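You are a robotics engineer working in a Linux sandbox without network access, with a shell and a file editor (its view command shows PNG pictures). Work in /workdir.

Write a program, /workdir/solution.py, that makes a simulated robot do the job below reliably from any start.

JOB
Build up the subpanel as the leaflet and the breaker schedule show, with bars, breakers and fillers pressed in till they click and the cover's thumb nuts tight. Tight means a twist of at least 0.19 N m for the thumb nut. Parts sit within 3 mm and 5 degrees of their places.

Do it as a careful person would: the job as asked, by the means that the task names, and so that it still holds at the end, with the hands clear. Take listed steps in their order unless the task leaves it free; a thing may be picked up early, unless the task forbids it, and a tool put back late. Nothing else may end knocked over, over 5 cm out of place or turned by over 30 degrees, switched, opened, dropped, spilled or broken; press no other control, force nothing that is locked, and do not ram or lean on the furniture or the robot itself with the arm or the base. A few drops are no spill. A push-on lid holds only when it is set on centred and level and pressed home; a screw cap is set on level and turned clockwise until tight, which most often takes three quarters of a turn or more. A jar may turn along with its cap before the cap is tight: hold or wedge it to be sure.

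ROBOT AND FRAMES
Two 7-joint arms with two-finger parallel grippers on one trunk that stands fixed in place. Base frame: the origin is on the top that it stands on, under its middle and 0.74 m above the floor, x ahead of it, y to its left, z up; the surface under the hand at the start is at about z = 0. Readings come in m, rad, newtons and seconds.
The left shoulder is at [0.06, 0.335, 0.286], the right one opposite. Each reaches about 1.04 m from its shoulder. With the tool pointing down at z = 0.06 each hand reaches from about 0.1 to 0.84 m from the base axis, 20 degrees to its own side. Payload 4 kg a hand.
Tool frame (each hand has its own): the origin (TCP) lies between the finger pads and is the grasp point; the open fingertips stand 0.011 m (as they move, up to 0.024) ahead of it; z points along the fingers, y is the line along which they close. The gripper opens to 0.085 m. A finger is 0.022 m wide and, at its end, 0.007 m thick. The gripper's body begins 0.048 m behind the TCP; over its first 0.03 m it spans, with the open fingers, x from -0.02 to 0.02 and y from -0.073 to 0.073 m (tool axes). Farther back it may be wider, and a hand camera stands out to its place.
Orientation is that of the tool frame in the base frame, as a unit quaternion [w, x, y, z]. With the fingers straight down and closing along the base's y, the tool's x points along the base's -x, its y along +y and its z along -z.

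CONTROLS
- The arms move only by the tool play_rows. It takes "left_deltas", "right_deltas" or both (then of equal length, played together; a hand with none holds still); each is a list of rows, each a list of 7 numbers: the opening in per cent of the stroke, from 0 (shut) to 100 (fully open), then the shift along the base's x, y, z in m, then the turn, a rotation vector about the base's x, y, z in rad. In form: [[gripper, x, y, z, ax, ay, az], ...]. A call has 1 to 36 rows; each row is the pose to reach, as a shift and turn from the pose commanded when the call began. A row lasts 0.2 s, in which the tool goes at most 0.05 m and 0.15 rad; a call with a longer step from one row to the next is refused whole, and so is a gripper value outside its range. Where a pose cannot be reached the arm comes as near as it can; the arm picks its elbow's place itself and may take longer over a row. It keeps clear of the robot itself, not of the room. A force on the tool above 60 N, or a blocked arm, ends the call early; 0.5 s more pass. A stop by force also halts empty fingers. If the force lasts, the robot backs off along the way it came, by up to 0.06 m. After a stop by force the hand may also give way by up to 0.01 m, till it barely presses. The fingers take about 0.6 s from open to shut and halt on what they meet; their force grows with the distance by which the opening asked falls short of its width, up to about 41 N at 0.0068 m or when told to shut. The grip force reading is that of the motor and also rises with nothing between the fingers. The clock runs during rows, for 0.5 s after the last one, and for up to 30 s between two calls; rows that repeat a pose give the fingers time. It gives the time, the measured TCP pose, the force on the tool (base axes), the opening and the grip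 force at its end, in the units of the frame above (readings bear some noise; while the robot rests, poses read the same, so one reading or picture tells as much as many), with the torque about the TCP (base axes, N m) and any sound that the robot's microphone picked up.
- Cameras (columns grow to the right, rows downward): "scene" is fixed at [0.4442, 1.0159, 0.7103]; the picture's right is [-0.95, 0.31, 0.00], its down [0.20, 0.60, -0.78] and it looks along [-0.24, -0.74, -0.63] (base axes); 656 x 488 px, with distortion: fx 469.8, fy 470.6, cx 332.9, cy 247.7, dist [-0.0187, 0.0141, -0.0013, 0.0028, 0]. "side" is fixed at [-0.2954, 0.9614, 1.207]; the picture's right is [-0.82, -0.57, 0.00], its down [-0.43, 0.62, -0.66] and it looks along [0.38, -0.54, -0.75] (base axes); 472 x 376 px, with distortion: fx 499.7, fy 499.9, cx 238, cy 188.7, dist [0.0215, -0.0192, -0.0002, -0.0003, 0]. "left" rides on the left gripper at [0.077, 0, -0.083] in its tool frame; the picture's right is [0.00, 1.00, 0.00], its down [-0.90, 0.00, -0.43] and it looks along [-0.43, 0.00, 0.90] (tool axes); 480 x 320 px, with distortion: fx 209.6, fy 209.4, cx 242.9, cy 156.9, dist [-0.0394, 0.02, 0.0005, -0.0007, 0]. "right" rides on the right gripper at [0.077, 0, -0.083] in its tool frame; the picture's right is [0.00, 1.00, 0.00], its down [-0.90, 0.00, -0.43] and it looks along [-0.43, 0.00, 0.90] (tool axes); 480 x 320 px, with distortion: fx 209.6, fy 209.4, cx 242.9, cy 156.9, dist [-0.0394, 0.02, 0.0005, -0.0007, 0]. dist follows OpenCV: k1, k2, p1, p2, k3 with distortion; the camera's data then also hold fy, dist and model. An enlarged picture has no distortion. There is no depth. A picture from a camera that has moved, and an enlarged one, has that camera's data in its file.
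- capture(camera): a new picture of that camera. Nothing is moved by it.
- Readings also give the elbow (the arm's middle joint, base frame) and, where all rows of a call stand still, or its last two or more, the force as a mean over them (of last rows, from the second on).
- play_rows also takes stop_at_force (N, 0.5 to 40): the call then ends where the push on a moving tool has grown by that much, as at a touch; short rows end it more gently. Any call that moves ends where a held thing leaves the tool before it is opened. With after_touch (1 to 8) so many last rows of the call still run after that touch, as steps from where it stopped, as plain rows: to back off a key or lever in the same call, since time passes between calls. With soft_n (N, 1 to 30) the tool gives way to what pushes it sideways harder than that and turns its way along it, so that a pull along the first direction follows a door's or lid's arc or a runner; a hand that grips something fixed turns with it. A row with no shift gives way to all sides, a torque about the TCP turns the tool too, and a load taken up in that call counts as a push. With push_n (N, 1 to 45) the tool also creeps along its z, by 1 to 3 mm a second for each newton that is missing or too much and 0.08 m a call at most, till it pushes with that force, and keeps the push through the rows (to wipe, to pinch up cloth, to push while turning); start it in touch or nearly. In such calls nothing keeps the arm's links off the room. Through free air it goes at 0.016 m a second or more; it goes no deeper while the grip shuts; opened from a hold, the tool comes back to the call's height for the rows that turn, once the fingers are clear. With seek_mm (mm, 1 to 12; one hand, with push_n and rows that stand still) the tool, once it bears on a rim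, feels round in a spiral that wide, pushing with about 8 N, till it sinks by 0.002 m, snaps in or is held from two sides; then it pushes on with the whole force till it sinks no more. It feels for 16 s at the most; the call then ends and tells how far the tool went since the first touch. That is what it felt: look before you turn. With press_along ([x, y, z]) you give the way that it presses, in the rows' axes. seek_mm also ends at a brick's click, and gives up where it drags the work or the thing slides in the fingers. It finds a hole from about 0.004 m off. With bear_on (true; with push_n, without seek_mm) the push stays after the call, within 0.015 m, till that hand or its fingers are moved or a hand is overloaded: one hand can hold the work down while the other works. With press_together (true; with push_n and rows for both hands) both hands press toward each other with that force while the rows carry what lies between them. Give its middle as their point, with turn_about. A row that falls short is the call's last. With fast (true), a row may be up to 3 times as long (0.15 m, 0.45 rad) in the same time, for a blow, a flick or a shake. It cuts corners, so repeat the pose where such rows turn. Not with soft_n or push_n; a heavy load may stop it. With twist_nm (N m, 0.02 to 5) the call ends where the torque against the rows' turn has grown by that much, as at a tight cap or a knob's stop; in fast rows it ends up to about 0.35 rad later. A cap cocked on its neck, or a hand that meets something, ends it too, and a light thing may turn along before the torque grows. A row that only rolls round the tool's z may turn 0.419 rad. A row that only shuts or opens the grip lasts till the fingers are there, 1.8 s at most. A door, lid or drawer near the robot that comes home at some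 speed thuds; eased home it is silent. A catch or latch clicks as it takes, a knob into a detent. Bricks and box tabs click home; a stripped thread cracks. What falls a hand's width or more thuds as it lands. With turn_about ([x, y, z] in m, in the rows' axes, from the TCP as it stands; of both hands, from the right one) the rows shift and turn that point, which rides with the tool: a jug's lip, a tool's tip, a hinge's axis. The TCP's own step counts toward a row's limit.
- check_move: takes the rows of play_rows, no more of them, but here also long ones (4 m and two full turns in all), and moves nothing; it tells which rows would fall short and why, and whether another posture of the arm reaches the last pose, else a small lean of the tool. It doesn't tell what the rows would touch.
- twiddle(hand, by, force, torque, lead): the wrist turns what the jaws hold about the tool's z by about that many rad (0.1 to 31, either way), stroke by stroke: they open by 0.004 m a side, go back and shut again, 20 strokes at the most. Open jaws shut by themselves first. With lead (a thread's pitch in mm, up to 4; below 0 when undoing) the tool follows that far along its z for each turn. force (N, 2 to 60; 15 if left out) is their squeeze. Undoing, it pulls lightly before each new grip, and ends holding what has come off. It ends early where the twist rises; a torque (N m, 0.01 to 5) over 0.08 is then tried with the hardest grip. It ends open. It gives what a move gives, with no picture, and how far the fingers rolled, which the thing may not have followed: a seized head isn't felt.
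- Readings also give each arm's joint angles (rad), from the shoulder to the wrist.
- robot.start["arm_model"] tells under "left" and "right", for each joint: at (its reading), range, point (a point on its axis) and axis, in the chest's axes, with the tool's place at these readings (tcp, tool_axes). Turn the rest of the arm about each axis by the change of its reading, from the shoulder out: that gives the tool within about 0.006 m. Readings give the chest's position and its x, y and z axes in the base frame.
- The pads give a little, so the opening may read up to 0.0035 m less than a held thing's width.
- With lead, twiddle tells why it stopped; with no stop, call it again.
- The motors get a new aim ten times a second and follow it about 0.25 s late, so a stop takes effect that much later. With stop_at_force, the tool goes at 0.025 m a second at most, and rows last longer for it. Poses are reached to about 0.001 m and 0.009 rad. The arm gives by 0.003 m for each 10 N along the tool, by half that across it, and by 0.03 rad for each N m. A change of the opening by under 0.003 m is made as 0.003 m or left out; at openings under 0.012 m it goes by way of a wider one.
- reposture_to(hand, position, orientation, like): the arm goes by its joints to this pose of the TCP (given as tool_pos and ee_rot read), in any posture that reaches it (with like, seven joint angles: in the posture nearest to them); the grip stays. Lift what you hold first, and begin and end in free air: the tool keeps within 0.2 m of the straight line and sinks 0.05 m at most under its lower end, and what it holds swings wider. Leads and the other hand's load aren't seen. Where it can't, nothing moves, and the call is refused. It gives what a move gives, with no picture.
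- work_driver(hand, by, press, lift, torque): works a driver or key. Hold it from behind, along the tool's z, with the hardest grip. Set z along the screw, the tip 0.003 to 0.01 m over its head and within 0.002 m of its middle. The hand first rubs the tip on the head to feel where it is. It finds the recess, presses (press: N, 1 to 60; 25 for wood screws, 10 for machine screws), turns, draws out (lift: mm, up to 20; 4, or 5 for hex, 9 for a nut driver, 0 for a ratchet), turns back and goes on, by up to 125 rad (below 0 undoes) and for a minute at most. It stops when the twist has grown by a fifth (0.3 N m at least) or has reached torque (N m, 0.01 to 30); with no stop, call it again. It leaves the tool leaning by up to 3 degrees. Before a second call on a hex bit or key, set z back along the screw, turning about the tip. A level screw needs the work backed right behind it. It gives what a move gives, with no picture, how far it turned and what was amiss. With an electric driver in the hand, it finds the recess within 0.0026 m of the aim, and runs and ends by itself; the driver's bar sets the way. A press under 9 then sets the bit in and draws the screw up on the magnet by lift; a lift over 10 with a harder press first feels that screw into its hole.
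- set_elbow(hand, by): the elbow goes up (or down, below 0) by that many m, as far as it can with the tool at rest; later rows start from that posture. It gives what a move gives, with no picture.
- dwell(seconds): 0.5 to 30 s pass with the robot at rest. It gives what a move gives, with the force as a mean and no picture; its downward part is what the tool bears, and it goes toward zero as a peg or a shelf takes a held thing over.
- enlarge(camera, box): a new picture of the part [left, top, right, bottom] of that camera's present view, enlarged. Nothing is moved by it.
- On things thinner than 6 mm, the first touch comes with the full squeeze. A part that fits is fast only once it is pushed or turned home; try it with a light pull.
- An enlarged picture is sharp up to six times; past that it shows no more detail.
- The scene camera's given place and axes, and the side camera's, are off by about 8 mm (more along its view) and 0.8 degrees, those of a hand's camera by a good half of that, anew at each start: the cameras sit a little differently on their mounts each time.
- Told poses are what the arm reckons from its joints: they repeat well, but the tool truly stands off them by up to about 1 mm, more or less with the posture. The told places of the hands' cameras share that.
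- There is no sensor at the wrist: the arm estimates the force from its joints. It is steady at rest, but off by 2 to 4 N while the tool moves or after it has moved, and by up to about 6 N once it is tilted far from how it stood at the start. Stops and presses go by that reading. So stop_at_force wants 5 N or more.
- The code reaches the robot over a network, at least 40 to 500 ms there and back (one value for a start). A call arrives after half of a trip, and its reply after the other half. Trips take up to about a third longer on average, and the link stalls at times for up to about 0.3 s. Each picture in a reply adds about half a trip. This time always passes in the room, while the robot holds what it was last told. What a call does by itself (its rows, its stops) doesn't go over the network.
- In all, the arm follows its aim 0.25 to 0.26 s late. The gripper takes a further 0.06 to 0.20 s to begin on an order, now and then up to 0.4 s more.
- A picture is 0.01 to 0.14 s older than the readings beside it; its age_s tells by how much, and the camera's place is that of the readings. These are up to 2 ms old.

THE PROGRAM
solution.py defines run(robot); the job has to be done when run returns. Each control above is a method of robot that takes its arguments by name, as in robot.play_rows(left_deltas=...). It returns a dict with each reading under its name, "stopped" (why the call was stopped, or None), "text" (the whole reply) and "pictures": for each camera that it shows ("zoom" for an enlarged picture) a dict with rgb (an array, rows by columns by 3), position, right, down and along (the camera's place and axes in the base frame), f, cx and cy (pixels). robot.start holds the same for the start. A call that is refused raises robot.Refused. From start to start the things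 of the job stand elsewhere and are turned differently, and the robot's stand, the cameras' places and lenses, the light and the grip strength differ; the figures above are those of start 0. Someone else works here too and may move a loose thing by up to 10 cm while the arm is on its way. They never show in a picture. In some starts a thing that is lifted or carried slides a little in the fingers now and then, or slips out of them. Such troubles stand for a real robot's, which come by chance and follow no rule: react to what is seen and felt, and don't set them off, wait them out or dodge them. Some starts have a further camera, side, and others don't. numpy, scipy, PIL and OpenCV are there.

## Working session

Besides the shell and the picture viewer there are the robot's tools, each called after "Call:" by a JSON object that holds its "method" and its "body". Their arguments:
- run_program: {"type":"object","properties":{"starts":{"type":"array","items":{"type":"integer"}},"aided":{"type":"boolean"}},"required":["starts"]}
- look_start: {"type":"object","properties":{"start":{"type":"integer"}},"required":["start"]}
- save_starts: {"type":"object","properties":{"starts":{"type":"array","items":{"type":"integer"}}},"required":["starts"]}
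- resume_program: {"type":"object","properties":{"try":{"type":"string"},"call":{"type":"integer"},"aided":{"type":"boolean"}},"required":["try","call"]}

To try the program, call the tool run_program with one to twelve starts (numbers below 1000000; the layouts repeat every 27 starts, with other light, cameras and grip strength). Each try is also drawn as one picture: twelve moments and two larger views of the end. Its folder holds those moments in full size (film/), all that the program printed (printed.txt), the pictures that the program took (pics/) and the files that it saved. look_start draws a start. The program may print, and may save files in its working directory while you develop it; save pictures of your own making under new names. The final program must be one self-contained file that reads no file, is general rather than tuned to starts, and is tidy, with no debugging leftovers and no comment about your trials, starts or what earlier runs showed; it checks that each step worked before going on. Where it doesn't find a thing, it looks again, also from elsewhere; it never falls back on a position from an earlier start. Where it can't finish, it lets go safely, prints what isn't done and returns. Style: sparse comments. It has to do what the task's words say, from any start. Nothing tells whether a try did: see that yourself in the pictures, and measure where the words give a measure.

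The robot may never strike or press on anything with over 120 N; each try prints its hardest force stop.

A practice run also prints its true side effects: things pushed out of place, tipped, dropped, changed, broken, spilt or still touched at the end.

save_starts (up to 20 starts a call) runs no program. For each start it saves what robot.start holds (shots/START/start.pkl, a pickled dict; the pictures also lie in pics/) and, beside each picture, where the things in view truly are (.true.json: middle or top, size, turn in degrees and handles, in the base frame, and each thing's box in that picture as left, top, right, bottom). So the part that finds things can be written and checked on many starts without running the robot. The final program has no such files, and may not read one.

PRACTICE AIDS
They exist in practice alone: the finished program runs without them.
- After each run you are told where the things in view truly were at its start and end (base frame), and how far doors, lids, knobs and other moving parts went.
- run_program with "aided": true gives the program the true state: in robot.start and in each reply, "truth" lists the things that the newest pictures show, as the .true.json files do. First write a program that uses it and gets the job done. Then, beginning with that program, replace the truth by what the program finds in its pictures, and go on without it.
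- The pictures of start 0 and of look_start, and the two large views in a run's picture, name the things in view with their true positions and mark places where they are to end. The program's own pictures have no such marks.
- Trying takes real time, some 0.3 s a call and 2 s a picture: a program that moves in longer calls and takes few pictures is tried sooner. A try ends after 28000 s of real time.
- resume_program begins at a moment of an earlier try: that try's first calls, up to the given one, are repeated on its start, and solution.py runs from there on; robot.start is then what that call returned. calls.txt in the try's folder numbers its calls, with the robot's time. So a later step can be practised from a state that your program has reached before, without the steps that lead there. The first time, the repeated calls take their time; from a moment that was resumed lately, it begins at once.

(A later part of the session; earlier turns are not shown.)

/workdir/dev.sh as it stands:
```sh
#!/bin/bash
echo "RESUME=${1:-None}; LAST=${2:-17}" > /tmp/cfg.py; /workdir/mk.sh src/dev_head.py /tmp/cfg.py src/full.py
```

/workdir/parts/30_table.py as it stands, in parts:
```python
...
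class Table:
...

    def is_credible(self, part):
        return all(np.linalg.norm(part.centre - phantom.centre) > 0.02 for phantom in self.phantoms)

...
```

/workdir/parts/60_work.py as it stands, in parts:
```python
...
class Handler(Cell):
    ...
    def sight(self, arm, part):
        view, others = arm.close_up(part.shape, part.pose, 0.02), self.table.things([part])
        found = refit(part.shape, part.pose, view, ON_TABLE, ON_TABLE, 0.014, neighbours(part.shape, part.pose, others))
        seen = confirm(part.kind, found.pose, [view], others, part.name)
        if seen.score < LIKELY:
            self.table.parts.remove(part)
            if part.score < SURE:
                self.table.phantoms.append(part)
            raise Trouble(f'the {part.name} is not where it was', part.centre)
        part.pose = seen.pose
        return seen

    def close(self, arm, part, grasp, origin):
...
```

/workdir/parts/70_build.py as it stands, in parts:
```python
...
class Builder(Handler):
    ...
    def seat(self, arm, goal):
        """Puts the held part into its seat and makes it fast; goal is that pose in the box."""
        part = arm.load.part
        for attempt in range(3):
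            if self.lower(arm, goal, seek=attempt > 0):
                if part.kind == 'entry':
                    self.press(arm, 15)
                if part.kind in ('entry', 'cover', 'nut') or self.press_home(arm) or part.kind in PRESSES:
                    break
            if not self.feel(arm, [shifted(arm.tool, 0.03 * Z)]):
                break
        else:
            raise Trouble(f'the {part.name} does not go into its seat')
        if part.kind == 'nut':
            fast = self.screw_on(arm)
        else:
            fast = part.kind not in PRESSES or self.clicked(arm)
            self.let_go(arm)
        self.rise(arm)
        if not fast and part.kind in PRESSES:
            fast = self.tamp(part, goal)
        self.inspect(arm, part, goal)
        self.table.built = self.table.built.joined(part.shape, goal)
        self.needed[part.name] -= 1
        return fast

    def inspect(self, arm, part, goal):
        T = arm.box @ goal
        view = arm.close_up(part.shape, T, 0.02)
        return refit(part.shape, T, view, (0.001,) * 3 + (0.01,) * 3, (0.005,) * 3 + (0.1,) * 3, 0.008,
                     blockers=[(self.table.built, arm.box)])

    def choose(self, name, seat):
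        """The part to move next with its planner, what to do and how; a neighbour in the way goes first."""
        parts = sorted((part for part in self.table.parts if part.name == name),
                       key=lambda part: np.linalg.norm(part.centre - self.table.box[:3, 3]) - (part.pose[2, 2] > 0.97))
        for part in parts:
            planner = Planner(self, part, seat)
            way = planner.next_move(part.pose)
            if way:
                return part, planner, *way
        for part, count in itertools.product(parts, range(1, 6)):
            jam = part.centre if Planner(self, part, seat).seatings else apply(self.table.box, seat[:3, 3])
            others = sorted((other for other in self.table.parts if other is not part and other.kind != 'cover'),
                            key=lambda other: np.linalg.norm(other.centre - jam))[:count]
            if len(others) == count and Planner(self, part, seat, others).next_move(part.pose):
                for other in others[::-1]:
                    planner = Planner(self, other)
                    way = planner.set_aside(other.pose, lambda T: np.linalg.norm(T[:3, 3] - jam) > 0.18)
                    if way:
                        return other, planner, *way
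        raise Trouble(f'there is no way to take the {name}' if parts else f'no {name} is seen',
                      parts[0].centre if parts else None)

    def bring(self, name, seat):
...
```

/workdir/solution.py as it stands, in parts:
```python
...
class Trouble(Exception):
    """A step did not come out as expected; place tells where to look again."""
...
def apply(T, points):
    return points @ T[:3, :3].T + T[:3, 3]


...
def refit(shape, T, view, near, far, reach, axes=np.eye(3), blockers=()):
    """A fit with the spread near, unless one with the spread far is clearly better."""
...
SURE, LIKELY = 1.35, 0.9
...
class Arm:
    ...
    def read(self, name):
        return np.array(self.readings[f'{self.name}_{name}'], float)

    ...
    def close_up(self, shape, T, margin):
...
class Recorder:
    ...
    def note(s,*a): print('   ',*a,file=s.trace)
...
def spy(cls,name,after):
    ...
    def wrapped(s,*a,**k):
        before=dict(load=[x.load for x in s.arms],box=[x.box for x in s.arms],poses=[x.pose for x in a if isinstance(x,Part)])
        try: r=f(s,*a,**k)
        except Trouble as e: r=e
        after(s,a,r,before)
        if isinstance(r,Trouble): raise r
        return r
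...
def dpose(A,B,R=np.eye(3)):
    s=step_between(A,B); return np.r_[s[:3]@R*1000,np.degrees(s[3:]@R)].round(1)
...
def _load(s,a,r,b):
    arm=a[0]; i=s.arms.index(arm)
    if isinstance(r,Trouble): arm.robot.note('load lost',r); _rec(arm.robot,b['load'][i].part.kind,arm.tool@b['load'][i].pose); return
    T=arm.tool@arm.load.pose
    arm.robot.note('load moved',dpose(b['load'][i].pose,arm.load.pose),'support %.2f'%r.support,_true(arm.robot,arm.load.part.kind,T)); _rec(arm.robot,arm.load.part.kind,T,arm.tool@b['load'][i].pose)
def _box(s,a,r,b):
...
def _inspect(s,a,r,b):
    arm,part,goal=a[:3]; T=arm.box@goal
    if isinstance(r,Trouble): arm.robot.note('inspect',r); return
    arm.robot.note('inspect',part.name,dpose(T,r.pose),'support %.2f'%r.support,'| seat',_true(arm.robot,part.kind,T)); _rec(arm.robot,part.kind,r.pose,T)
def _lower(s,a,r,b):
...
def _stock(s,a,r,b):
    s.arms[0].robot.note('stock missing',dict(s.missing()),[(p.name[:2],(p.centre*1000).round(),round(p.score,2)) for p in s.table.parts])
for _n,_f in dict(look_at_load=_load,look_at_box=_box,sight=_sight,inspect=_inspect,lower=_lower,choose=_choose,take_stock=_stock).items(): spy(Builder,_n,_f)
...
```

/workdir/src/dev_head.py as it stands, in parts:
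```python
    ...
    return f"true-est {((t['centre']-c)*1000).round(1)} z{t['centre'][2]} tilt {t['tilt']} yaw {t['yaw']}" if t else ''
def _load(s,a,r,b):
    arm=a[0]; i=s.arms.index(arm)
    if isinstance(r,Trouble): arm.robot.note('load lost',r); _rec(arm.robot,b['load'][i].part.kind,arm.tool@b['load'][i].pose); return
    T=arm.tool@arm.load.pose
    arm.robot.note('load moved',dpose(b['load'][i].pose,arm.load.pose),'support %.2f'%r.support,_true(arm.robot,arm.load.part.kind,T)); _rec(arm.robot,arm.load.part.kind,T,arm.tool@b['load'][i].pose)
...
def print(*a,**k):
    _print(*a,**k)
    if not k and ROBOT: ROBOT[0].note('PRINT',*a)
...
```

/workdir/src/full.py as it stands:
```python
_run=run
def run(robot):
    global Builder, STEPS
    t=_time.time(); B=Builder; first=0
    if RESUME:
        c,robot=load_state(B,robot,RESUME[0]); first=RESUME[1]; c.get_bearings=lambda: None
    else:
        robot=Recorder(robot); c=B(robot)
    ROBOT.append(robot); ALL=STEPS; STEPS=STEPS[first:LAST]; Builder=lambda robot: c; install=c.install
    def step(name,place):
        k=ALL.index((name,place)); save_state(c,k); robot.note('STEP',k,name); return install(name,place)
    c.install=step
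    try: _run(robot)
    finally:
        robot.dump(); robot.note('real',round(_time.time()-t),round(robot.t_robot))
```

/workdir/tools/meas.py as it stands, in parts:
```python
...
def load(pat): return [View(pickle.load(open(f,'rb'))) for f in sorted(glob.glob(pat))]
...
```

```bash
cd /workdir; python3 - <<'EOF'
s=open('parts/30_table.py').read()
s=s.replace('''    def is_credible(self''','''    def forget(self, part):
        self.parts.remove(part)
        if part.score < SURE:
            self.phantoms.append(part)

    def is_credible(self''')
open('parts/30_table.py','w').write(s)
s=open('parts/60_work.py').read()
s=s.replace('''            self.table.parts.remove(part)
            if part.score < SURE:
                self.table.phantoms.append(part)
''','''            self.table.forget(part)
''')
s=s.replace("        part.pose = seen.pose\n        return seen\n","        part.pose, part.score = seen.pose, max(part.score, seen.score)\n        return seen\n")
open('parts/60_work.py','w').write(s)
s=open('parts/70_build.py').read()
s=s.replace('''        raise Trouble(f'there is no way to take the {name}' if parts else f'no {name} is seen',
                      parts[0].centre if parts else None)
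''','''        if not parts:
            raise Trouble(f'no {name} is seen')
        self.table.forget(parts[0])
        raise Trouble(f'there is no way to take the {name}', parts[0].centre)
''')
s=s.replace('''        self.inspect(arm, part, goal)
        self.table.built''','''        if part.kind in ('entry', 'cover') and not self.inspect(arm, part, goal):
            raise Trouble(f'the {part.name} did not stay in its seat', self.table.box[:3, 3])
        self.table.built''')
old=s[s.index("    def inspect("):s.index("    def choose(")]
s=s.replace(old,'''    def inspect(self, arm, part, goal):
        """Whether the part is seen in its seat."""
        T = arm.box @ goal
        view = arm.close_up(part.shape, T, 0.02)
        found = refit(part.shape, T, view, (0.001,) * 3 + (0.01,) * 3, (0.005,) * 3 + (0.1,) * 3, 0.008,
                      [(self.table.built, arm.box)])
        self.inspected = found
        return found.support > 0.4 and np.abs(apply(found.pose - T, part.shape.corners)).max() < 0.004

''')
open('parts/70_build.py','w').write(s)
s=open('src/full.py').read()
s=s.replace("arm.robot.note('load moved',dpose(b['load'][i].pose,arm.load.pose),'support %.2f'%r.support,","arm.robot.note('load moved',dpose(b['load'][i].pose,arm.load.pose),r,")
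s=s.replace("    arm.robot.note('inspect',part.name,","    ok,r=r,s.inspected; arm.robot.note('inspect',ok,part.name,")
s=s.replace("[(p.name[:2],(p.centre*1000).round(),round(p.score,2)) for p in s.table.parts])","[(p.name[:2],*(p.centre*1000).round().astype(int).tolist(),float(round(p.score,2))) for p in s.table.parts if p not in b['parts']])")
s=s.replace("before=dict(load=","before=dict(parts=list(s.table.parts),load=")
open('src/full.py','w').write(s)
EOF
./dev.sh; python3 -m pyflakes solution.py 2>/dev/null | head; grep -h "inspect \(cable\|cover\)" runs/0{19,20}*/trace.txt | cut -c1-90 | head -40
```

```text
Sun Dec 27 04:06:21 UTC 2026
    inspect cable entry [ 0.5  0.5  0.2  0.2  0.1 -0.1] support 0.76 | seat true-est [-0.2
    inspect cable entry [ 0.8 -0.2  0.6  0.2 -0.  -0.1] support 0.86 | seat true-est [-1. 
    inspect cable entry [ 0.3  0.7  0.2  0.1  0.  -0.1] support 0.91 | seat true-est [ 0.7
    inspect cable entry [ 0.6  0.1  0.3 -0.1  0.1 -0. ] support 0.77 | seat true-est [ 0.6
    inspect cover [ 0.5  0.  -0.4 -0.1 -0.  -0.2] support 0.83 | seat true-est [ 0.8 -1.  
    inspect cable entry [ 0.1 -0.3 -0.1  0.1  0.   0.1] support 0.82 | seat true-est [ 1.6
    inspect cable entry [ 0.2 -0.4  0.2  0.1 -0.   0.4] support 0.92 | seat true-est [ 1.7
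    inspect cable entry [ 0.8 -0.5  0.3 -0.  -0.1 -0.1] support 0.89 | seat true-est [ 0.3
    inspect cable entry [ 0.6 -0.3  0.1 -0.1  0.1  0.1] support 0.87 | seat true-est [-0.1
    inspect cover [-0.5 -0.7  0.  -0.1  0.  -0. ] support 0.76 | seat true-est [-1.6 -1.5 
    inspect cable entry [ 0.3 -0.2  0.   0.2  0.1  0. ] support 0.94 | seat true-est [ 0.2
    inspect cable entry [ 0.5  0.1 -0.3 -0.1  0.1  0.2] support 0.82 | seat true-est [ 1.4
    inspect cable entry [ 0.6 -0.5  0.2 -0.1  0.1  0.4] support 0.84 | seat true-est [1.6 
    inspect cable entry [ 0.1 -0.  -0.1  0.1  0.   0.2] support 0.86 | seat true-est [1.8 
    inspect cable entry [ 0.7  0.1  0.2 -0.1  0.3  0.2] support 0.77 | seat true-est [ 1.2
    inspect cable entry [-0.5  0.   0.2 -0.1 -0.   0.1] support 0.81 | seat true-est [-0.1
    inspect cover [ 0.  -0.  -0.  -0.  -0.1 -0.2] support 0.76 | seat true-est [ 0.3 -0.5 
    inspect cable entry [ 0.1  0.5  0.   0.2  0.2 -0.6] support 0.81 | seat true-est [-0.1
    inspect cable entry [ 0.4 -0.4 -0.  -0.3  0.1  0.4] support 0.80 | seat true-est [1.1 
    inspect cable entry [ 0.2  0.4 -0.   0.2  0.  -0.1] support 0.86 | seat true-est [0.9 
    inspect cable entry [ 0.2 -0.3  0.1  0.1  0.1 -0.2] support 0.93 | seat true-est [ 1.4
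    inspect cable entry [-0.2  0.4  0.1  0.1  0.1 -0.2] support 0.60 | seat true-est [-2.3
    inspect cable entry [ 1.2 -0.2  0.2 -0.1  0.3 -0.2] support 0.71 | seat true-est [ 1.3
    inspect cable entry [-0.3  0.  -0.2  0.1  0.1 -0.1] support 0.75 | seat true-est [ 0.4
    inspect cover [ 0.7  0.   0.1  0.  -0.   0. ] support 0.83 | seat true-est [ 1.5 -0.4 
```

Call:
{"method": "run_program", "body": {"starts": [22,23,24,25,26,18,19,1], "aided": true}}

```text
start 22: the program crashed; ended at 235 s after 93 calls; force stops 0; side effects: sub entry1 is still touched; picture: runs/021_start22/film.png
truly, at the start (base frame, m): cable entry middle [0.133, -0.098, 0.017], turned -48.0 degrees; cable entry middle [0.196, -0.337, 0.017], turned 81.0 degrees; subpanel cover middle [0.4, -0.1, 0.016], turned 177.0 degrees; double breaker middle [0.505, -0.702, 0.025], turned 81.0 degrees; single breaker middle [0.469, -0.871, 0.012], turned 177.0 degrees; single breaker middle [0.508, -0.53, 0.012], turned 17.0 degrees; single breaker middle [0.071, -0.719, 0.012], turned -6.0 degrees; single breaker middle [0.243, -0.589, 0.012], turned -91.0 degrees; double breaker middle [0.389, -0.604, 0.025], turned -85.0 degrees; single breaker middle [0.345, -0.726, 0.012], turned -64.0 degrees; single breaker middle [0.482, -0.31, 0.012], turned 16.0 degrees; neutral bar middle [0.145, -0.211, 0.007], turned -126.0 degrees; ground bar middle [0.145, -0.331, 0.007], turned 2.0 degrees; filler plate middle [0.171, -0.765, 0.012], turned -116.0 degrees; thumb nut middle [0.088, -0.443, 0.008], turned -48.0 degrees; filler plate middle [0.363, -0.843, 0.012], turned -115.0 degrees
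truly, at the end (base frame, m): cable entry middle [0.423, -0.331, 0.117], turned 90.0 degrees; cable entry middle [0.196, -0.337, 0.017], turned 81.0 degrees; subpanel cover middle [0.4, -0.1, 0.016], turned 177.0 degrees; double breaker middle [0.505, -0.702, 0.025], turned 81.0 degrees; single breaker middle [0.469, -0.871, 0.012], turned 177.0 degrees; single breaker middle [0.508, -0.53, 0.012], turned 17.0 degrees; single breaker middle [0.071, -0.719, 0.012], turned -6.0 degrees; single breaker middle [0.243, -0.589, 0.012], turned -91.0 degrees; double breaker middle [0.389, -0.604, 0.025], turned -85.0 degrees; single breaker middle [0.345, -0.726, 0.012], turned -64.0 degrees; single breaker middle [0.482, -0.31, 0.012], turned 16.0 degrees; neutral bar middle [0.145, -0.211, 0.007], turned -126.0 degrees; ground bar middle [0.145, -0.331, 0.007], turned 2.0 degrees; filler plate middle [0.171, -0.765, 0.012], turned -116.0 degrees; thumb nut middle [0.088, -0.443, 0.008], turned -48.0 degrees; filler plate middle [0.363, -0.843, 0.012], turned -115.0 degrees
Traceback (most recent call last):
  File "solution.py", line 1861, in run
    try: _run(robot)
         ~~~~^^^^^^^
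  File "solution.py", line 1733, in run
    while open_steps and builder.install(*open_steps[0]):
                         ~~~~~~~~~~~~~~~^^^^^^^^^^^^^^^^
  File "solution.py", line 1859, in step
    k=ALL.index((name,place)); save_state(c,k); robot.note('STEP',k,name); return install(name,place)
                                                                                  ~~~~~~~^^^^^^^^^^^^
  File "solution.py", line 1720, in install
    return self.bring(name, seat)
           ~~~~~~~~~~^^^^^^^^^^^^
  File "solution.py", line 1699, in bring
    return self.seat(move.arm, inverse(self.table.box) @ move.goal)
           ~~~~~~~~~^^^^^^^^^^^^^^^^^^^^^^^^^^^^^^^^^^^^^^^^^^^^^^^
  File "solution.py", line 1630, in seat
    if self.lower(arm, goal, seek=attempt > 0):
       ~~~~~~~~~~^^^^^^^^^^^^^^^^^^^^^^^^^^^^^
  File "solution.py", line 1805, in wrapped
    try: r=f(s,*a,**k)
           ~^^^^^^^^^^
  File "solution.py", line 1586, in lower
    self.look_at_load(arm)
    ~~~~~~~~~~~~~~~~~^^^^^
  File "solution.py", line 1807, in wrapped
    after(s,a,r,before)
    ~~~~~^^^^^^^^^^^^^^
  File "solution.py", line 1825, in _load
    arm.robot.note('load moved',dpose(b['load'][i].pose,arm.load.pose),'support %.2f'%r.support,_true(arm.robot,arm.load.part.kind,T)); _rec(arm.robot,arm.load.part.kind,T,arm.tool@b['load'][i].pose)
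                                                                                      ^^^^^^^^^
AttributeError: 'numpy.bool' object has no attribute 'support'

start 23: the program crashed; ended at 217 s after 85 calls; force stops 0; side effects: sub entry2 is still touched; picture: runs/021_start23/film.png
truly, at the start (base frame, m): cable entry middle [0.197, 0.351, 0.017], turned -129.0 degrees; cable entry middle [0.101, 0.048, 0.017], turned -125.0 degrees; subpanel cover middle [0.396, 0.294, 0.016], turned -176.0 degrees; double breaker middle [0.117, -0.151, 0.025], turned 32.0 degrees; single breaker middle [0.127, -0.033, 0.012], turned 83.0 degrees; single breaker middle [0.448, -0.247, 0.012], turned 91.0 degrees; single breaker middle [0.355, -0.28, 0.012], turned 161.0 degrees; single breaker middle [0.359, -0.449, 0.012], turned -9.0 degrees; double breaker middle [0.55, -0.292, 0.025], turned -114.0 degrees; single breaker middle [0.505, -0.415, 0.012], turned -121.0 degrees; single breaker middle [0.466, -0.171, 0.012], turned -100.0 degrees; neutral bar middle [0.163, 0.243, 0.007], turned -69.0 degrees; ground bar middle [0.158, 0.1, 0.007], turned 11.0 degrees; filler plate middle [0.293, -0.164, 0.012], turned 54.0 degrees; thumb nut middle [0.194, -0.283, 0.008], turned 168.0 degrees; filler plate middle [0.166, -0.426, 0.012], turned -17.0 degrees
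truly, at the end (base frame, m): cable entry middle [0.197, 0.351, 0.017], turned -129.0 degrees; cable entry middle [0.423, 0.068, 0.117], turned 90.0 degrees; subpanel cover middle [0.396, 0.294, 0.016], turned -176.0 degrees; double breaker middle [0.117, -0.151, 0.025], turned 32.0 degrees; single breaker middle [0.127, -0.033, 0.012], turned 83.0 degrees; single breaker middle [0.448, -0.247, 0.012], turned 91.0 degrees; single breaker middle [0.355, -0.28, 0.012], turned 161.0 degrees; single breaker middle [0.359, -0.449, 0.012], turned -9.0 degrees; double breaker middle [0.55, -0.292, 0.025], turned -114.0 degrees; single breaker middle [0.505, -0.415, 0.012], turned -121.0 degrees; single breaker middle [0.466, -0.171, 0.012], turned -100.0 degrees; neutral bar middle [0.163, 0.243, 0.007], turned -69.0 degrees; ground bar middle [0.158, 0.1, 0.007], turned 11.0 degrees; filler plate middle [0.293, -0.164, 0.012], turned 54.0 degrees; thumb nut middle [0.194, -0.283, 0.008], turned 168.0 degrees; filler plate middle [0.166, -0.426, 0.012], turned -17.0 degrees
Traceback (most recent call last):
  File "solution.py", line 1861, in run
    try: _run(robot)
         ~~~~^^^^^^^
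  File "solution.py", line 1733, in run
    while open_steps and builder.install(*open_steps[0]):
                         ~~~~~~~~~~~~~~~^^^^^^^^^^^^^^^^
  File "solution.py", line 1859, in step
    k=ALL.index((name,place)); save_state(c,k); robot.note('STEP',k,name); return install(name,place)
                                                                                  ~~~~~~~^^^^^^^^^^^^
  File "solution.py", line 1720, in install
    return self.bring(name, seat)
           ~~~~~~~~~~^^^^^^^^^^^^
  File "solution.py", line 1699, in bring
    return self.seat(move.arm, inverse(self.table.box) @ move.goal)
           ~~~~~~~~~^^^^^^^^^^^^^^^^^^^^^^^^^^^^^^^^^^^^^^^^^^^^^^^
  File "solution.py", line 1630, in seat
    if self.lower(arm, goal, seek=attempt > 0):
       ~~~~~~~~~~^^^^^^^^^^^^^^^^^^^^^^^^^^^^^
  File "solution.py", line 1805, in wrapped
    try: r=f(s,*a,**k)
           ~^^^^^^^^^^
  File "solution.py", line 1586, in lower
    self.look_at_load(arm)
    ~~~~~~~~~~~~~~~~~^^^^^
  File "solution.py", line 1807, in wrapped
    after(s,a,r,before)
    ~~~~~^^^^^^^^^^^^^^
  File "solution.py", line 1825, in _load
    arm.robot.note('load moved',dpose(b['load'][i].pose,arm.load.pose),'support %.2f'%r.support,_true(arm.robot,arm.load.part.kind,T)); _rec(arm.robot,arm.load.part.kind,T,arm.tool@b['load'][i].pose)
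                                                                                      ^^^^^^^^^
AttributeError: 'numpy.bool' object has no attribute 'support'

start 24: the program crashed; ended at 207 s after 77 calls; force stops 0; side effects: sub breaker8 is still touched; picture: runs/021_start24/film.png
truly, at the start (base frame, m): cable entry middle [0.031, 0.498, 0.017], turned -88.0 degrees; cable entry middle [0.049, 0.218, 0.017], turned -18.0 degrees; subpanel cover middle [0.394, 0.376, 0.016], turned 177.0 degrees; double breaker middle [0.259, -0.211, 0.025], turned -82.0 degrees; single breaker middle [0.16, -0.053, 0.012], turned -9.0 degrees; single breaker middle [0.502, 0.049, 0.012], turned 121.0 degrees; single breaker middle [0.42, -0.326, 0.012], turned -4.0 degrees; single breaker middle [0.51, -0.071, 0.012], turned -125.0 degrees; double breaker middle [0.31, -0.103, 0.025], turned -67.0 degrees; single breaker middle [0.058, -0.217, 0.012], turned -125.0 degrees; single breaker middle [0.464, 0.163, 0.036], turned -5.0 degrees; neutral bar middle [0.319, 0.561, 0.007], turned -8.0 degrees; ground bar middle [0.516, -0.261, 0.007], turned -153.0 degrees; filler plate middle [0.39, -0.11, 0.012], turned 3.0 degrees; thumb nut middle [0.183, -0.304, 0.008], turned 1.0 degrees; filler plate middle [0.464, -0.154, 0.012], turned -83.0 degrees
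truly, at the end (base frame, m): cable entry middle [0.031, 0.498, 0.017], turned -88.0 degrees; cable entry middle [0.049, 0.218, 0.017], turned -18.0 degrees; subpanel cover middle [0.394, 0.376, 0.016], turned 177.0 degrees; double breaker middle [0.259, -0.211, 0.025], turned -82.0 degrees; single breaker middle [0.16, -0.053, 0.012], turned -9.0 degrees; single breaker middle [0.502, 0.049, 0.012], turned 121.0 degrees; single breaker middle [0.42, -0.326, 0.012], turned -4.0 degrees; single breaker middle [0.51, -0.071, 0.012], turned -125.0 degrees; double breaker middle [0.31, -0.103, 0.025], turned -67.0 degrees; single breaker middle [0.058, -0.217, 0.012], turned -125.0 degrees; single breaker middle [0.148, 0.047, 0.136], turned -90.0 degrees; neutral bar middle [0.319, 0.561, 0.007], turned -8.0 degrees; ground bar middle [0.516, -0.261, 0.007], turned -153.0 degrees; filler plate middle [0.39, -0.11, 0.012], turned 3.0 degrees; thumb nut middle [0.183, -0.304, 0.008], turned 1.0 degrees; filler plate middle [0.464, -0.154, 0.012], turned -83.0 degrees
Traceback (most recent call last):
  File "solution.py", line 1861, in run
    try: _run(robot)
         ~~~~^^^^^^^
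  File "solution.py", line 1733, in run
    while open_steps and builder.install(*open_steps[0]):
                         ~~~~~~~~~~~~~~~^^^^^^^^^^^^^^^^
  File "solution.py", line 1859, in step
    k=ALL.index((name,place)); save_state(c,k); robot.note('STEP',k,name); return install(name,place)
                                                                                  ~~~~~~~^^^^^^^^^^^^
  File "solution.py", line 1720, in install
    return self.bring(name, seat)
           ~~~~~~~~~~^^^^^^^^^^^^
  File "solution.py", line 1700, in bring
    self.set_down(move.arm, move.goal)
    ~~~~~~~~~~~~~^^^^^^^^^^^^^^^^^^^^^
  File "solution.py", line 1498, in set_down
    leeway = 0.007 if self.look_at_load(arm) else 0.022
                      ~~~~~~~~~~~~~~~~~^^^^^
  File "solution.py", line 1807, in wrapped
    after(s,a,r,before)
    ~~~~~^^^^^^^^^^^^^^
  File "solution.py", line 1825, in _load
    arm.robot.note('load moved',dpose(b['load'][i].pose,arm.load.pose),'support %.2f'%r.support,_true(arm.robot,arm.load.part.kind,T)); _rec(arm.robot,arm.load.part.kind,T,arm.tool@b['load'][i].pose)
                                                                                      ^^^^^^^^^
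AttributeError: 'numpy.bool' object has no attribute 'support'

start 25: the program crashed; ended at 221 s after 71 calls; force stops 0; side effects: sub entry1 is still touched; picture: runs/021_start25/film.png
truly, at the start (base frame, m): cable entry middle [0.149, 0.324, 0.017], turned -70.0 degrees; cable entry middle [0.125, 0.409, 0.017], turned -173.0 degrees; subpanel cover middle [0.391, 0.416, 0.016], turned 179.0 degrees; double breaker middle [0.205, -0.038, 0.025], turned -84.0 degrees; single breaker middle [0.443, -0.27, 0.012], turned 33.0 degrees; single breaker middle [0.481, 0.189, 0.012], turned 150.0 degrees; single breaker middle [0.332, -0.049, 0.012], turned -88.0 degrees; single breaker middle [0.301, -0.189, 0.012], turned -178.0 degrees; double breaker middle [0.553, -0.32, 0.025], turned -63.0 degrees; single breaker middle [0.331, -0.35, 0.012], turned -107.0 degrees; single breaker middle [0.483, -0.075, 0.012], turned 41.0 degrees; neutral bar middle [0.06, 0.465, 0.007], turned 172.0 degrees; ground bar middle [0.131, 0.188, 0.007], turned 52.0 degrees; filler plate middle [0.382, -0.122, 0.012], turned 124.0 degrees; thumb nut middle [0.296, -0.267, 0.008], turned -53.0 degrees; filler plate middle [0.241, -0.352, 0.012], turned 132.0 degrees
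truly, at the end (base frame, m): cable entry middle [0.221, -0.12, 0.118], turned 120.0 degrees; cable entry middle [0.125, 0.409, 0.017], turned -173.0 degrees; subpanel cover middle [0.391, 0.416, 0.016], turned 179.0 degrees; double breaker middle [0.205, -0.038, 0.025], turned -84.0 degrees; single breaker middle [0.443, -0.27, 0.012], turned 33.0 degrees; single breaker middle [0.481, 0.189, 0.012], turned 150.0 degrees; single breaker middle [0.332, -0.049, 0.012], turned -88.0 degrees; single breaker middle [0.301, -0.189, 0.012], turned -178.0 degrees; double breaker middle [0.553, -0.32, 0.025], turned -63.0 degrees; single breaker middle [0.331, -0.35, 0.012], turned -107.0 degrees; single breaker middle [0.483, -0.075, 0.012], turned 41.0 degrees; neutral bar middle [0.06, 0.465, 0.007], turned 172.0 degrees; ground bar middle [0.131, 0.188, 0.007], turned 52.0 degrees; filler plate middle [0.382, -0.122, 0.012], turned 124.0 degrees; thumb nut middle [0.296, -0.267, 0.008], turned -53.0 degrees; filler plate middle [0.241, -0.352, 0.012], turned 132.0 degrees
Traceback (most recent call last):
  File "solution.py", line 1861, in run
    try: _run(robot)
         ~~~~^^^^^^^
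  File "solution.py", line 1733, in run
    while open_steps and builder.install(*open_steps[0]):
                         ~~~~~~~~~~~~~~~^^^^^^^^^^^^^^^^
  File "solution.py", line 1859, in step
    k=ALL.index((name,place)); save_state(c,k); robot.note('STEP',k,name); return install(name,place)
                                                                                  ~~~~~~~^^^^^^^^^^^^
  File "solution.py", line 1720, in install
    return self.bring(name, seat)
           ~~~~~~~~~~^^^^^^^^^^^^
  File "solution.py", line 1700, in bring
    self.set_down(move.arm, move.goal)
    ~~~~~~~~~~~~~^^^^^^^^^^^^^^^^^^^^^
  File "solution.py", line 1498, in set_down
    leeway = 0.007 if self.look_at_load(arm) else 0.022
                      ~~~~~~~~~~~~~~~~~^^^^^
  File "solution.py", line 1807, in wrapped
    after(s,a,r,before)
    ~~~~~^^^^^^^^^^^^^^
  File "solution.py", line 1825, in _load
    arm.robot.note('load moved',dpose(b['load'][i].pose,arm.load.pose),'support %.2f'%r.support,_true(arm.robot,arm.load.part.kind,T)); _rec(arm.robot,arm.load.part.kind,T,arm.tool@b['load'][i].pose)
                                                                                      ^^^^^^^^^
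AttributeError: 'numpy.bool' object has no attribute 'support'

start 26: the program crashed; ended at 189 s after 75 calls; force stops 0; side effects: sub entry1 is still touched; picture: runs/021_start26/film.png
truly, at the start (base frame, m): cable entry middle [0.099, 0.205, 0.017], turned -106.0 degrees; cable entry middle [0.404, 0.554, 0.017], turned -73.0 degrees; subpanel cover middle [0.378, 0.376, 0.016], turned 0.0 degrees; double breaker middle [0.34, -0.053, 0.036], turned -90.0 degrees; single breaker middle [0.505, -0.053, 0.012], turned 129.0 degrees; single breaker middle [0.171, -0.115, 0.012], turned -1.0 degrees; single breaker middle [0.417, -0.202, 0.012], turned -26.0 degrees; single breaker middle [0.168, 0.083, 0.012], turned -157.0 degrees; double breaker middle [0.576, -0.184, 0.025], turned 121.0 degrees; single breaker middle [0.276, -0.24, 0.012], turned -30.0 degrees; single breaker middle [0.484, 0.083, 0.012], turned -37.0 degrees; neutral bar middle [0.25, 0.543, 0.007], turned 101.0 degrees; ground bar middle [0.299, -0.365, 0.007], turned -95.0 degrees; filler plate middle [0.159, -0.294, 0.012], turned 52.0 degrees; thumb nut middle [0.07, -0.169, 0.008], turned -106.0 degrees; filler plate middle [0.48, -0.328, 0.012], turned 79.0 degrees
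truly, at the end (base frame, m): cable entry middle [0.424, 0.17, 0.117], turned -90.0 degrees; cable entry middle [0.404, 0.554, 0.017], turned -73.0 degrees; subpanel cover middle [0.378, 0.376, 0.016], turned 0.0 degrees; double breaker middle [0.34, -0.053, 0.036], turned -90.0 degrees; single breaker middle [0.505, -0.053, 0.012], turned 129.0 degrees; single breaker middle [0.171, -0.115, 0.012], turned -1.0 degrees; single breaker middle [0.417, -0.202, 0.012], turned -26.0 degrees; single breaker middle [0.168, 0.083, 0.012], turned -157.0 degrees; double breaker middle [0.576, -0.184, 0.025], turned 121.0 degrees; single breaker middle [0.276, -0.24, 0.012], turned -30.0 degrees; single breaker middle [0.484, 0.083, 0.012], turned -37.0 degrees; neutral bar middle [0.25, 0.543, 0.007], turned 101.0 degrees; ground bar middle [0.299, -0.365, 0.007], turned -95.0 degrees; filler plate middle [0.159, -0.294, 0.012], turned 52.0 degrees; thumb nut middle [0.07, -0.169, 0.008], turned -106.0 degrees; filler plate middle [0.48, -0.328, 0.012], turned 79.0 degrees
Traceback (most recent call last):
  File "solution.py", line 1861, in run
    try: _run(robot)
         ~~~~^^^^^^^
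  File "solution.py", line 1733, in run
    while open_steps and builder.install(*open_steps[0]):
                         ~~~~~~~~~~~~~~~^^^^^^^^^^^^^^^^
  File "solution.py", line 1859, in step
    k=ALL.index((name,place)); save_state(c,k); robot.note('STEP',k,name); return install(name,place)
                                                                                  ~~~~~~~^^^^^^^^^^^^
  File "solution.py", line 1720, in install
    return self.bring(name, seat)
           ~~~~~~~~~~^^^^^^^^^^^^
  File "solution.py", line 1699, in bring
    return self.seat(move.arm, inverse(self.table.box) @ move.goal)
           ~~~~~~~~~^^^^^^^^^^^^^^^^^^^^^^^^^^^^^^^^^^^^^^^^^^^^^^^
  File "solution.py", line 1630, in seat
    if self.lower(arm, goal, seek=attempt > 0):
       ~~~~~~~~~~^^^^^^^^^^^^^^^^^^^^^^^^^^^^^
  File "solution.py", line 1805, in wrapped
    try: r=f(s,*a,**k)
           ~^^^^^^^^^^
  File "solution.py", line 1586, in lower
    self.look_at_load(arm)
    ~~~~~~~~~~~~~~~~~^^^^^
  File "solution.py", line 1807, in wrapped
    after(s,a,r,before)
    ~~~~~^^^^^^^^^^^^^^
  File "solution.py", line 1825, in _load
    arm.robot.note('load moved',dpose(b['load'][i].pose,arm.load.pose),'support %.2f'%r.support,_true(arm.robot,arm.load.part.kind,T)); _rec(arm.robot,arm.load.part.kind,T,arm.tool@b['load'][i].pose)
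                                                                                      ^^^^^^^^^
AttributeError: 'numpy.bool' object has no attribute 'support'

start 18: the program crashed; ended at 229 s after 97 calls; force stops 0; side effects: sub entry2 is still touched; picture: runs/021_start18/film.png
truly, at the start (base frame, m): cable entry middle [0.122, -0.068, 0.017], turned 9.0 degrees; cable entry middle [0.173, -0.36, 0.017], turned 24.0 degrees; subpanel cover middle [0.368, -0.267, 0.016], turned 176.0 degrees; double breaker middle [0.494, -0.801, 0.036], turned -106.0 degrees; single breaker middle [0.116, -0.843, 0.012], turned 120.0 degrees; single breaker middle [0.172, -0.451, 0.012], turned 167.0 degrees; single breaker middle [0.348, -0.766, 0.012], turned -138.0 degrees; single breaker middle [0.126, -0.67, 0.012], turned -133.0 degrees; double breaker middle [0.445, -0.894, 0.025], turned -101.0 degrees; single breaker middle [0.391, -1.006, 0.012], turned 154.0 degrees; single breaker middle [0.475, -0.682, 0.012], turned -60.0 degrees; neutral bar middle [0.287, -0.088, 0.007], turned -17.0 degrees; ground bar middle [0.503, -0.553, 0.007], turned 25.0 degrees; filler plate middle [0.21, -0.963, 0.012], turned -122.0 degrees; thumb nut middle [0.577, -0.931, 0.008], turned -121.0 degrees; filler plate middle [0.254, -0.872, 0.012], turned -82.0 degrees
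truly, at the end (base frame, m): cable entry middle [0.122, -0.068, 0.017], turned 9.0 degrees; cable entry middle [0.22, -0.793, 0.117], turned 0.0 degrees; subpanel cover middle [0.368, -0.267, 0.016], turned 176.0 degrees; double breaker middle [0.494, -0.801, 0.036], turned -106.0 degrees; single breaker middle [0.116, -0.843, 0.012], turned 120.0 degrees; single breaker middle [0.172, -0.451, 0.012], turned 167.0 degrees; single breaker middle [0.348, -0.766, 0.012], turned -138.0 degrees; single breaker middle [0.126, -0.67, 0.012], turned -133.0 degrees; double breaker middle [0.445, -0.894, 0.025], turned -101.0 degrees; single breaker middle [0.391, -1.006, 0.012], turned 154.0 degrees; single breaker middle [0.475, -0.682, 0.012], turned -60.0 degrees; neutral bar middle [0.287, -0.088, 0.007], turned -17.0 degrees; ground bar middle [0.503, -0.553, 0.007], turned 25.0 degrees; filler plate middle [0.21, -0.963, 0.012], turned -122.0 degrees; thumb nut middle [0.577, -0.931, 0.008], turned -121.0 degrees; filler plate middle [0.254, -0.872, 0.012], turned -82.0 degrees
Traceback (most recent call last):
  File "solution.py", line 1861, in run
    try: _run(robot)
         ~~~~^^^^^^^
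  File "solution.py", line 1733, in run
    while open_steps and builder.install(*open_steps[0]):
                         ~~~~~~~~~~~~~~~^^^^^^^^^^^^^^^^
  File "solution.py", line 1859, in step
    k=ALL.index((name,place)); save_state(c,k); robot.note('STEP',k,name); return install(name,place)
                                                                                  ~~~~~~~^^^^^^^^^^^^
  File "solution.py", line 1720, in install
    return self.bring(name, seat)
           ~~~~~~~~~~^^^^^^^^^^^^
  File "solution.py", line 1700, in bring
    self.set_down(move.arm, move.goal)
    ~~~~~~~~~~~~~^^^^^^^^^^^^^^^^^^^^^
  File "solution.py", line 1498, in set_down
    leeway = 0.007 if self.look_at_load(arm) else 0.022
                      ~~~~~~~~~~~~~~~~~^^^^^
  File "solution.py", line 1807, in wrapped
    after(s,a,r,before)
    ~~~~~^^^^^^^^^^^^^^
  File "solution.py", line 1825, in _load
    arm.robot.note('load moved',dpose(b['load'][i].pose,arm.load.pose),'support %.2f'%r.support,_true(arm.robot,arm.load.part.kind,T)); _rec(arm.robot,arm.load.part.kind,T,arm.tool@b['load'][i].pose)
                                                                                      ^^^^^^^^^
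AttributeError: 'numpy.bool' object has no attribute 'support'

start 19: the program crashed; ended at 237 s after 97 calls; force stops 0; side effects: sub entry2 is still touched; picture: runs/021_start19/film.png
truly, at the start (base frame, m): cable entry middle [0.246, -0.08, 0.017], turned -106.0 degrees; cable entry middle [0.058, -0.507, 0.017], turned 152.0 degrees; subpanel cover middle [0.345, -0.262, 0.016], turned -179.0 degrees; double breaker middle [0.402, -0.76, 0.025], turned -89.0 degrees; single breaker middle [0.44, -0.642, 0.012], turned -16.0 degrees; single breaker middle [-0.014, -0.686, 0.012], turned -101.0 degrees; single breaker middle [0.092, -0.888, 0.012], turned -156.0 degrees; single breaker middle [0.206, -0.74, 0.012], turned 137.0 degrees; double breaker middle [0.482, -0.903, 0.025], turned 139.0 degrees; single breaker middle [0.206, -1.038, 0.012], turned 96.0 degrees; single breaker middle [0.439, -0.444, 0.012], turned -165.0 degrees; neutral bar middle [0.101, -0.156, 0.007], turned -122.0 degrees; ground bar middle [0.393, -0.641, 0.007], turned 7.0 degrees; filler plate middle [0.11, -0.756, 0.012], turned -67.0 degrees; thumb nut middle [0.094, -0.561, 0.008], turned -65.0 degrees; filler plate middle [0.21, -0.89, 0.012], turned 29.0 degrees
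truly, at the end (base frame, m): cable entry middle [0.246, -0.08, 0.017], turned -106.0 degrees; cable entry middle [0.1, -0.648, 0.118], turned 150.0 degrees; subpanel cover middle [0.345, -0.262, 0.016], turned -179.0 degrees; double breaker middle [0.402, -0.76, 0.025], turned -89.0 degrees; single breaker middle [0.44, -0.642, 0.012], turned -16.0 degrees; single breaker middle [-0.014, -0.686, 0.012], turned -101.0 degrees; single breaker middle [0.092, -0.888, 0.012], turned -156.0 degrees; single breaker middle [0.206, -0.74, 0.012], turned 137.0 degrees; double breaker middle [0.482, -0.903, 0.025], turned 139.0 degrees; single breaker middle [0.206, -1.038, 0.012], turned 96.0 degrees; single breaker middle [0.439, -0.444, 0.012], turned -165.0 degrees; neutral bar middle [0.101, -0.156, 0.007], turned -122.0 degrees; ground bar middle [0.393, -0.641, 0.007], turned 7.0 degrees; filler plate middle [0.11, -0.756, 0.012], turned -67.0 degrees; thumb nut middle [0.094, -0.561, 0.008], turned -65.0 degrees; filler plate middle [0.21, -0.89, 0.012], turned 29.0 degrees
Traceback (most recent call last):
  File "solution.py", line 1861, in run
    try: _run(robot)
         ~~~~^^^^^^^
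  File "solution.py", line 1733, in run
    while open_steps and builder.install(*open_steps[0]):
                         ~~~~~~~~~~~~~~~^^^^^^^^^^^^^^^^
  File "solution.py", line 1859, in step
    k=ALL.index((name,place)); save_state(c,k); robot.note('STEP',k,name); return install(name,place)
                                                                                  ~~~~~~~^^^^^^^^^^^^
  File "solution.py", line 1720, in install
    return self.bring(name, seat)
           ~~~~~~~~~~^^^^^^^^^^^^
  File "solution.py", line 1700, in bring
    self.set_down(move.arm, move.goal)
    ~~~~~~~~~~~~~^^^^^^^^^^^^^^^^^^^^^
  File "solution.py", line 1498, in set_down
    leeway = 0.007 if self.look_at_load(arm) else 0.022
                      ~~~~~~~~~~~~~~~~~^^^^^
  File "solution.py", line 1807, in wrapped
    after(s,a,r,before)
    ~~~~~^^^^^^^^^^^^^^
  File "solution.py", line 1825, in _load
    arm.robot.note('load moved',dpose(b['load'][i].pose,arm.load.pose),'support %.2f'%r.support,_true(arm.robot,arm.load.part.kind,T)); _rec(arm.robot,arm.load.part.kind,T,arm.tool@b['load'][i].pose)
                                                                                      ^^^^^^^^^
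AttributeError: 'numpy.bool' object has no attribute 'support'

start 1: the program crashed; ended at 223 s after 81 calls; force stops 0; side effects: sub entry1 is still touched; picture: runs/021_start1/film.png
truly, at the start (base frame, m): cable entry middle [0.214, 0.184, 0.017], turned -180.0 degrees; cable entry middle [0.172, 0.271, 0.017], turned 20.0 degrees; subpanel cover middle [0.406, 0.214, 0.016], turned 178.0 degrees; double breaker middle [0.144, -0.221, 0.025], turned 124.0 degrees; single breaker middle [0.094, -0.436, 0.012], turned 99.0 degrees; single breaker middle [0.292, -0.347, 0.012], turned 70.0 degrees; single breaker middle [0.254, -0.511, 0.012], turned 25.0 degrees; single breaker middle [0.514, -0.383, 0.012], turned -126.0 degrees; double breaker middle [0.452, -0.291, 0.036], turned -90.0 degrees; single breaker middle [0.566, -0.488, 0.012], turned 89.0 degrees; single breaker middle [0.496, -0.033, 0.012], turned 151.0 degrees; neutral bar middle [0.106, 0.067, 0.007], turned 54.0 degrees; ground bar middle [0.105, -0.06, 0.007], turned -149.0 degrees; filler plate middle [0.385, -0.41, 0.012], turned 3.0 degrees; thumb nut middle [0.489, -0.186, 0.008], turned -28.0 degrees; filler plate middle [0.412, -0.474, 0.012], turned -72.0 degrees
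truly, at the end (base frame, m): cable entry middle [0.424, -0.031, 0.116], turned 90.0 degrees; cable entry middle [0.172, 0.271, 0.017], turned 20.0 degrees; subpanel cover middle [0.406, 0.214, 0.016], turned 178.0 degrees; double breaker middle [0.144, -0.221, 0.025], turned 124.0 degrees; single breaker middle [0.094, -0.436, 0.012], turned 99.0 degrees; single breaker middle [0.292, -0.347, 0.012], turned 70.0 degrees; single breaker middle [0.514, -0.383, 0.012], turned -126.0 degrees; double breaker middle [0.452, -0.291, 0.036], turned -90.0 degrees; single breaker middle [0.566, -0.488, 0.012], turned 89.0 degrees; single breaker middle [0.496, -0.033, 0.012], turned 151.0 degrees; neutral bar middle [0.106, 0.067, 0.007], turned 54.0 degrees; ground bar middle [0.105, -0.06, 0.007], turned -149.0 degrees; filler plate middle [0.385, -0.41, 0.012], turned 3.0 degrees; thumb nut middle [0.489, -0.186, 0.008], turned -28.0 degrees; filler plate middle [0.412, -0.474, 0.012], turned -72.0 degrees; thumb nut middle [0.167, -0.571, 0.008], turned 68.0 degrees
Traceback (most recent call last):
  File "solution.py", line 1861, in run
    try: _run(robot)
         ~~~~^^^^^^^
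  File "solution.py", line 1733, in run
    while open_steps and builder.install(*open_steps[0]):
                         ~~~~~~~~~~~~~~~^^^^^^^^^^^^^^^^
  File "solution.py", line 1859, in step
    k=ALL.index((name,place)); save_state(c,k); robot.note('STEP',k,name); return install(name,place)
                                                                                  ~~~~~~~^^^^^^^^^^^^
  File "solution.py", line 1720, in install
    return self.bring(name, seat)
           ~~~~~~~~~~^^^^^^^^^^^^
  File "solution.py", line 1699, in bring
    return self.seat(move.arm, inverse(self.table.box) @ move.goal)
           ~~~~~~~~~^^^^^^^^^^^^^^^^^^^^^^^^^^^^^^^^^^^^^^^^^^^^^^^
  File "solution.py", line 1630, in seat
    if self.lower(arm, goal, seek=attempt > 0):
       ~~~~~~~~~~^^^^^^^^^^^^^^^^^^^^^^^^^^^^^
  File "solution.py", line 1805, in wrapped
    try: r=f(s,*a,**k)
           ~^^^^^^^^^^
  File "solution.py", line 1586, in lower
    self.look_at_load(arm)
    ~~~~~~~~~~~~~~~~~^^^^^
  File "solution.py", line 1807, in wrapped
    after(s,a,r,before)
    ~~~~~^^^^^^^^^^^^^^
  File "solution.py", line 1825, in _load
    arm.robot.note('load moved',dpose(b['load'][i].pose,arm.load.pose),'support %.2f'%r.support,_true(arm.robot,arm.load.part.kind,T)); _rec(arm.robot,arm.load.part.kind,T,arm.tool@b['load'][i].pose)
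                                                                                      ^^^^^^^^^
AttributeError: 'numpy.bool' object has no attribute 'support'
```

```bash
cd /workdir; python3 - <<'EOF'
s=open('src/full.py').read()
print("inspected" in s, "b['parts']" in s)
s=open('src/dev_head.py').read()
print("def _load" in s)
s=s.replace("arm.robot.note('load moved',dpose(b['load'][i].pose,arm.load.pose),'support %.2f'%r.support,","arm.robot.note('load moved',dpose(b['load'][i].pose,arm.load.pose),r,")
s=s.replace("    arm.robot.note('inspect',part.name,","    ok,r=r,s.inspected; arm.robot.note('inspect',ok,part.name,")
s=s.replace("[(p.name[:2],(p.centre*1000).round(),round(p.score,2)) for p in s.table.parts])","[(p.name[:2],*(p.centre*1000).round().astype(int).tolist(),float(round(p.score,2))) for p in s.table.parts if p not in b['parts']])")
s=s.replace("before=dict(load=","before=dict(parts=list(s.table.parts),load=")
s=s.replace("        after(s,a,r,before)\n","        try: after(s,a,r,before)\n        except Exception as e: s.arms[0].robot.note('SPY ERROR',name,repr(e))\n")
open('src/dev_head.py','w').write(s)
EOF
grep -n "def _load\|def spy\|def _inspect" src/*.py | head; cat src/full.py | head -5
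```

```text
False False
True
src/dev_head.py:56:def spy(cls,name,after):
src/dev_head.py:77:def _load(s,a,r,b):
src/dev_head.py:88:def _inspect(s,a,r,b):
_run=run
def run(robot):
    global Builder, STEPS
    t=_time.time(); B=Builder; first=0
    if RESUME:
```

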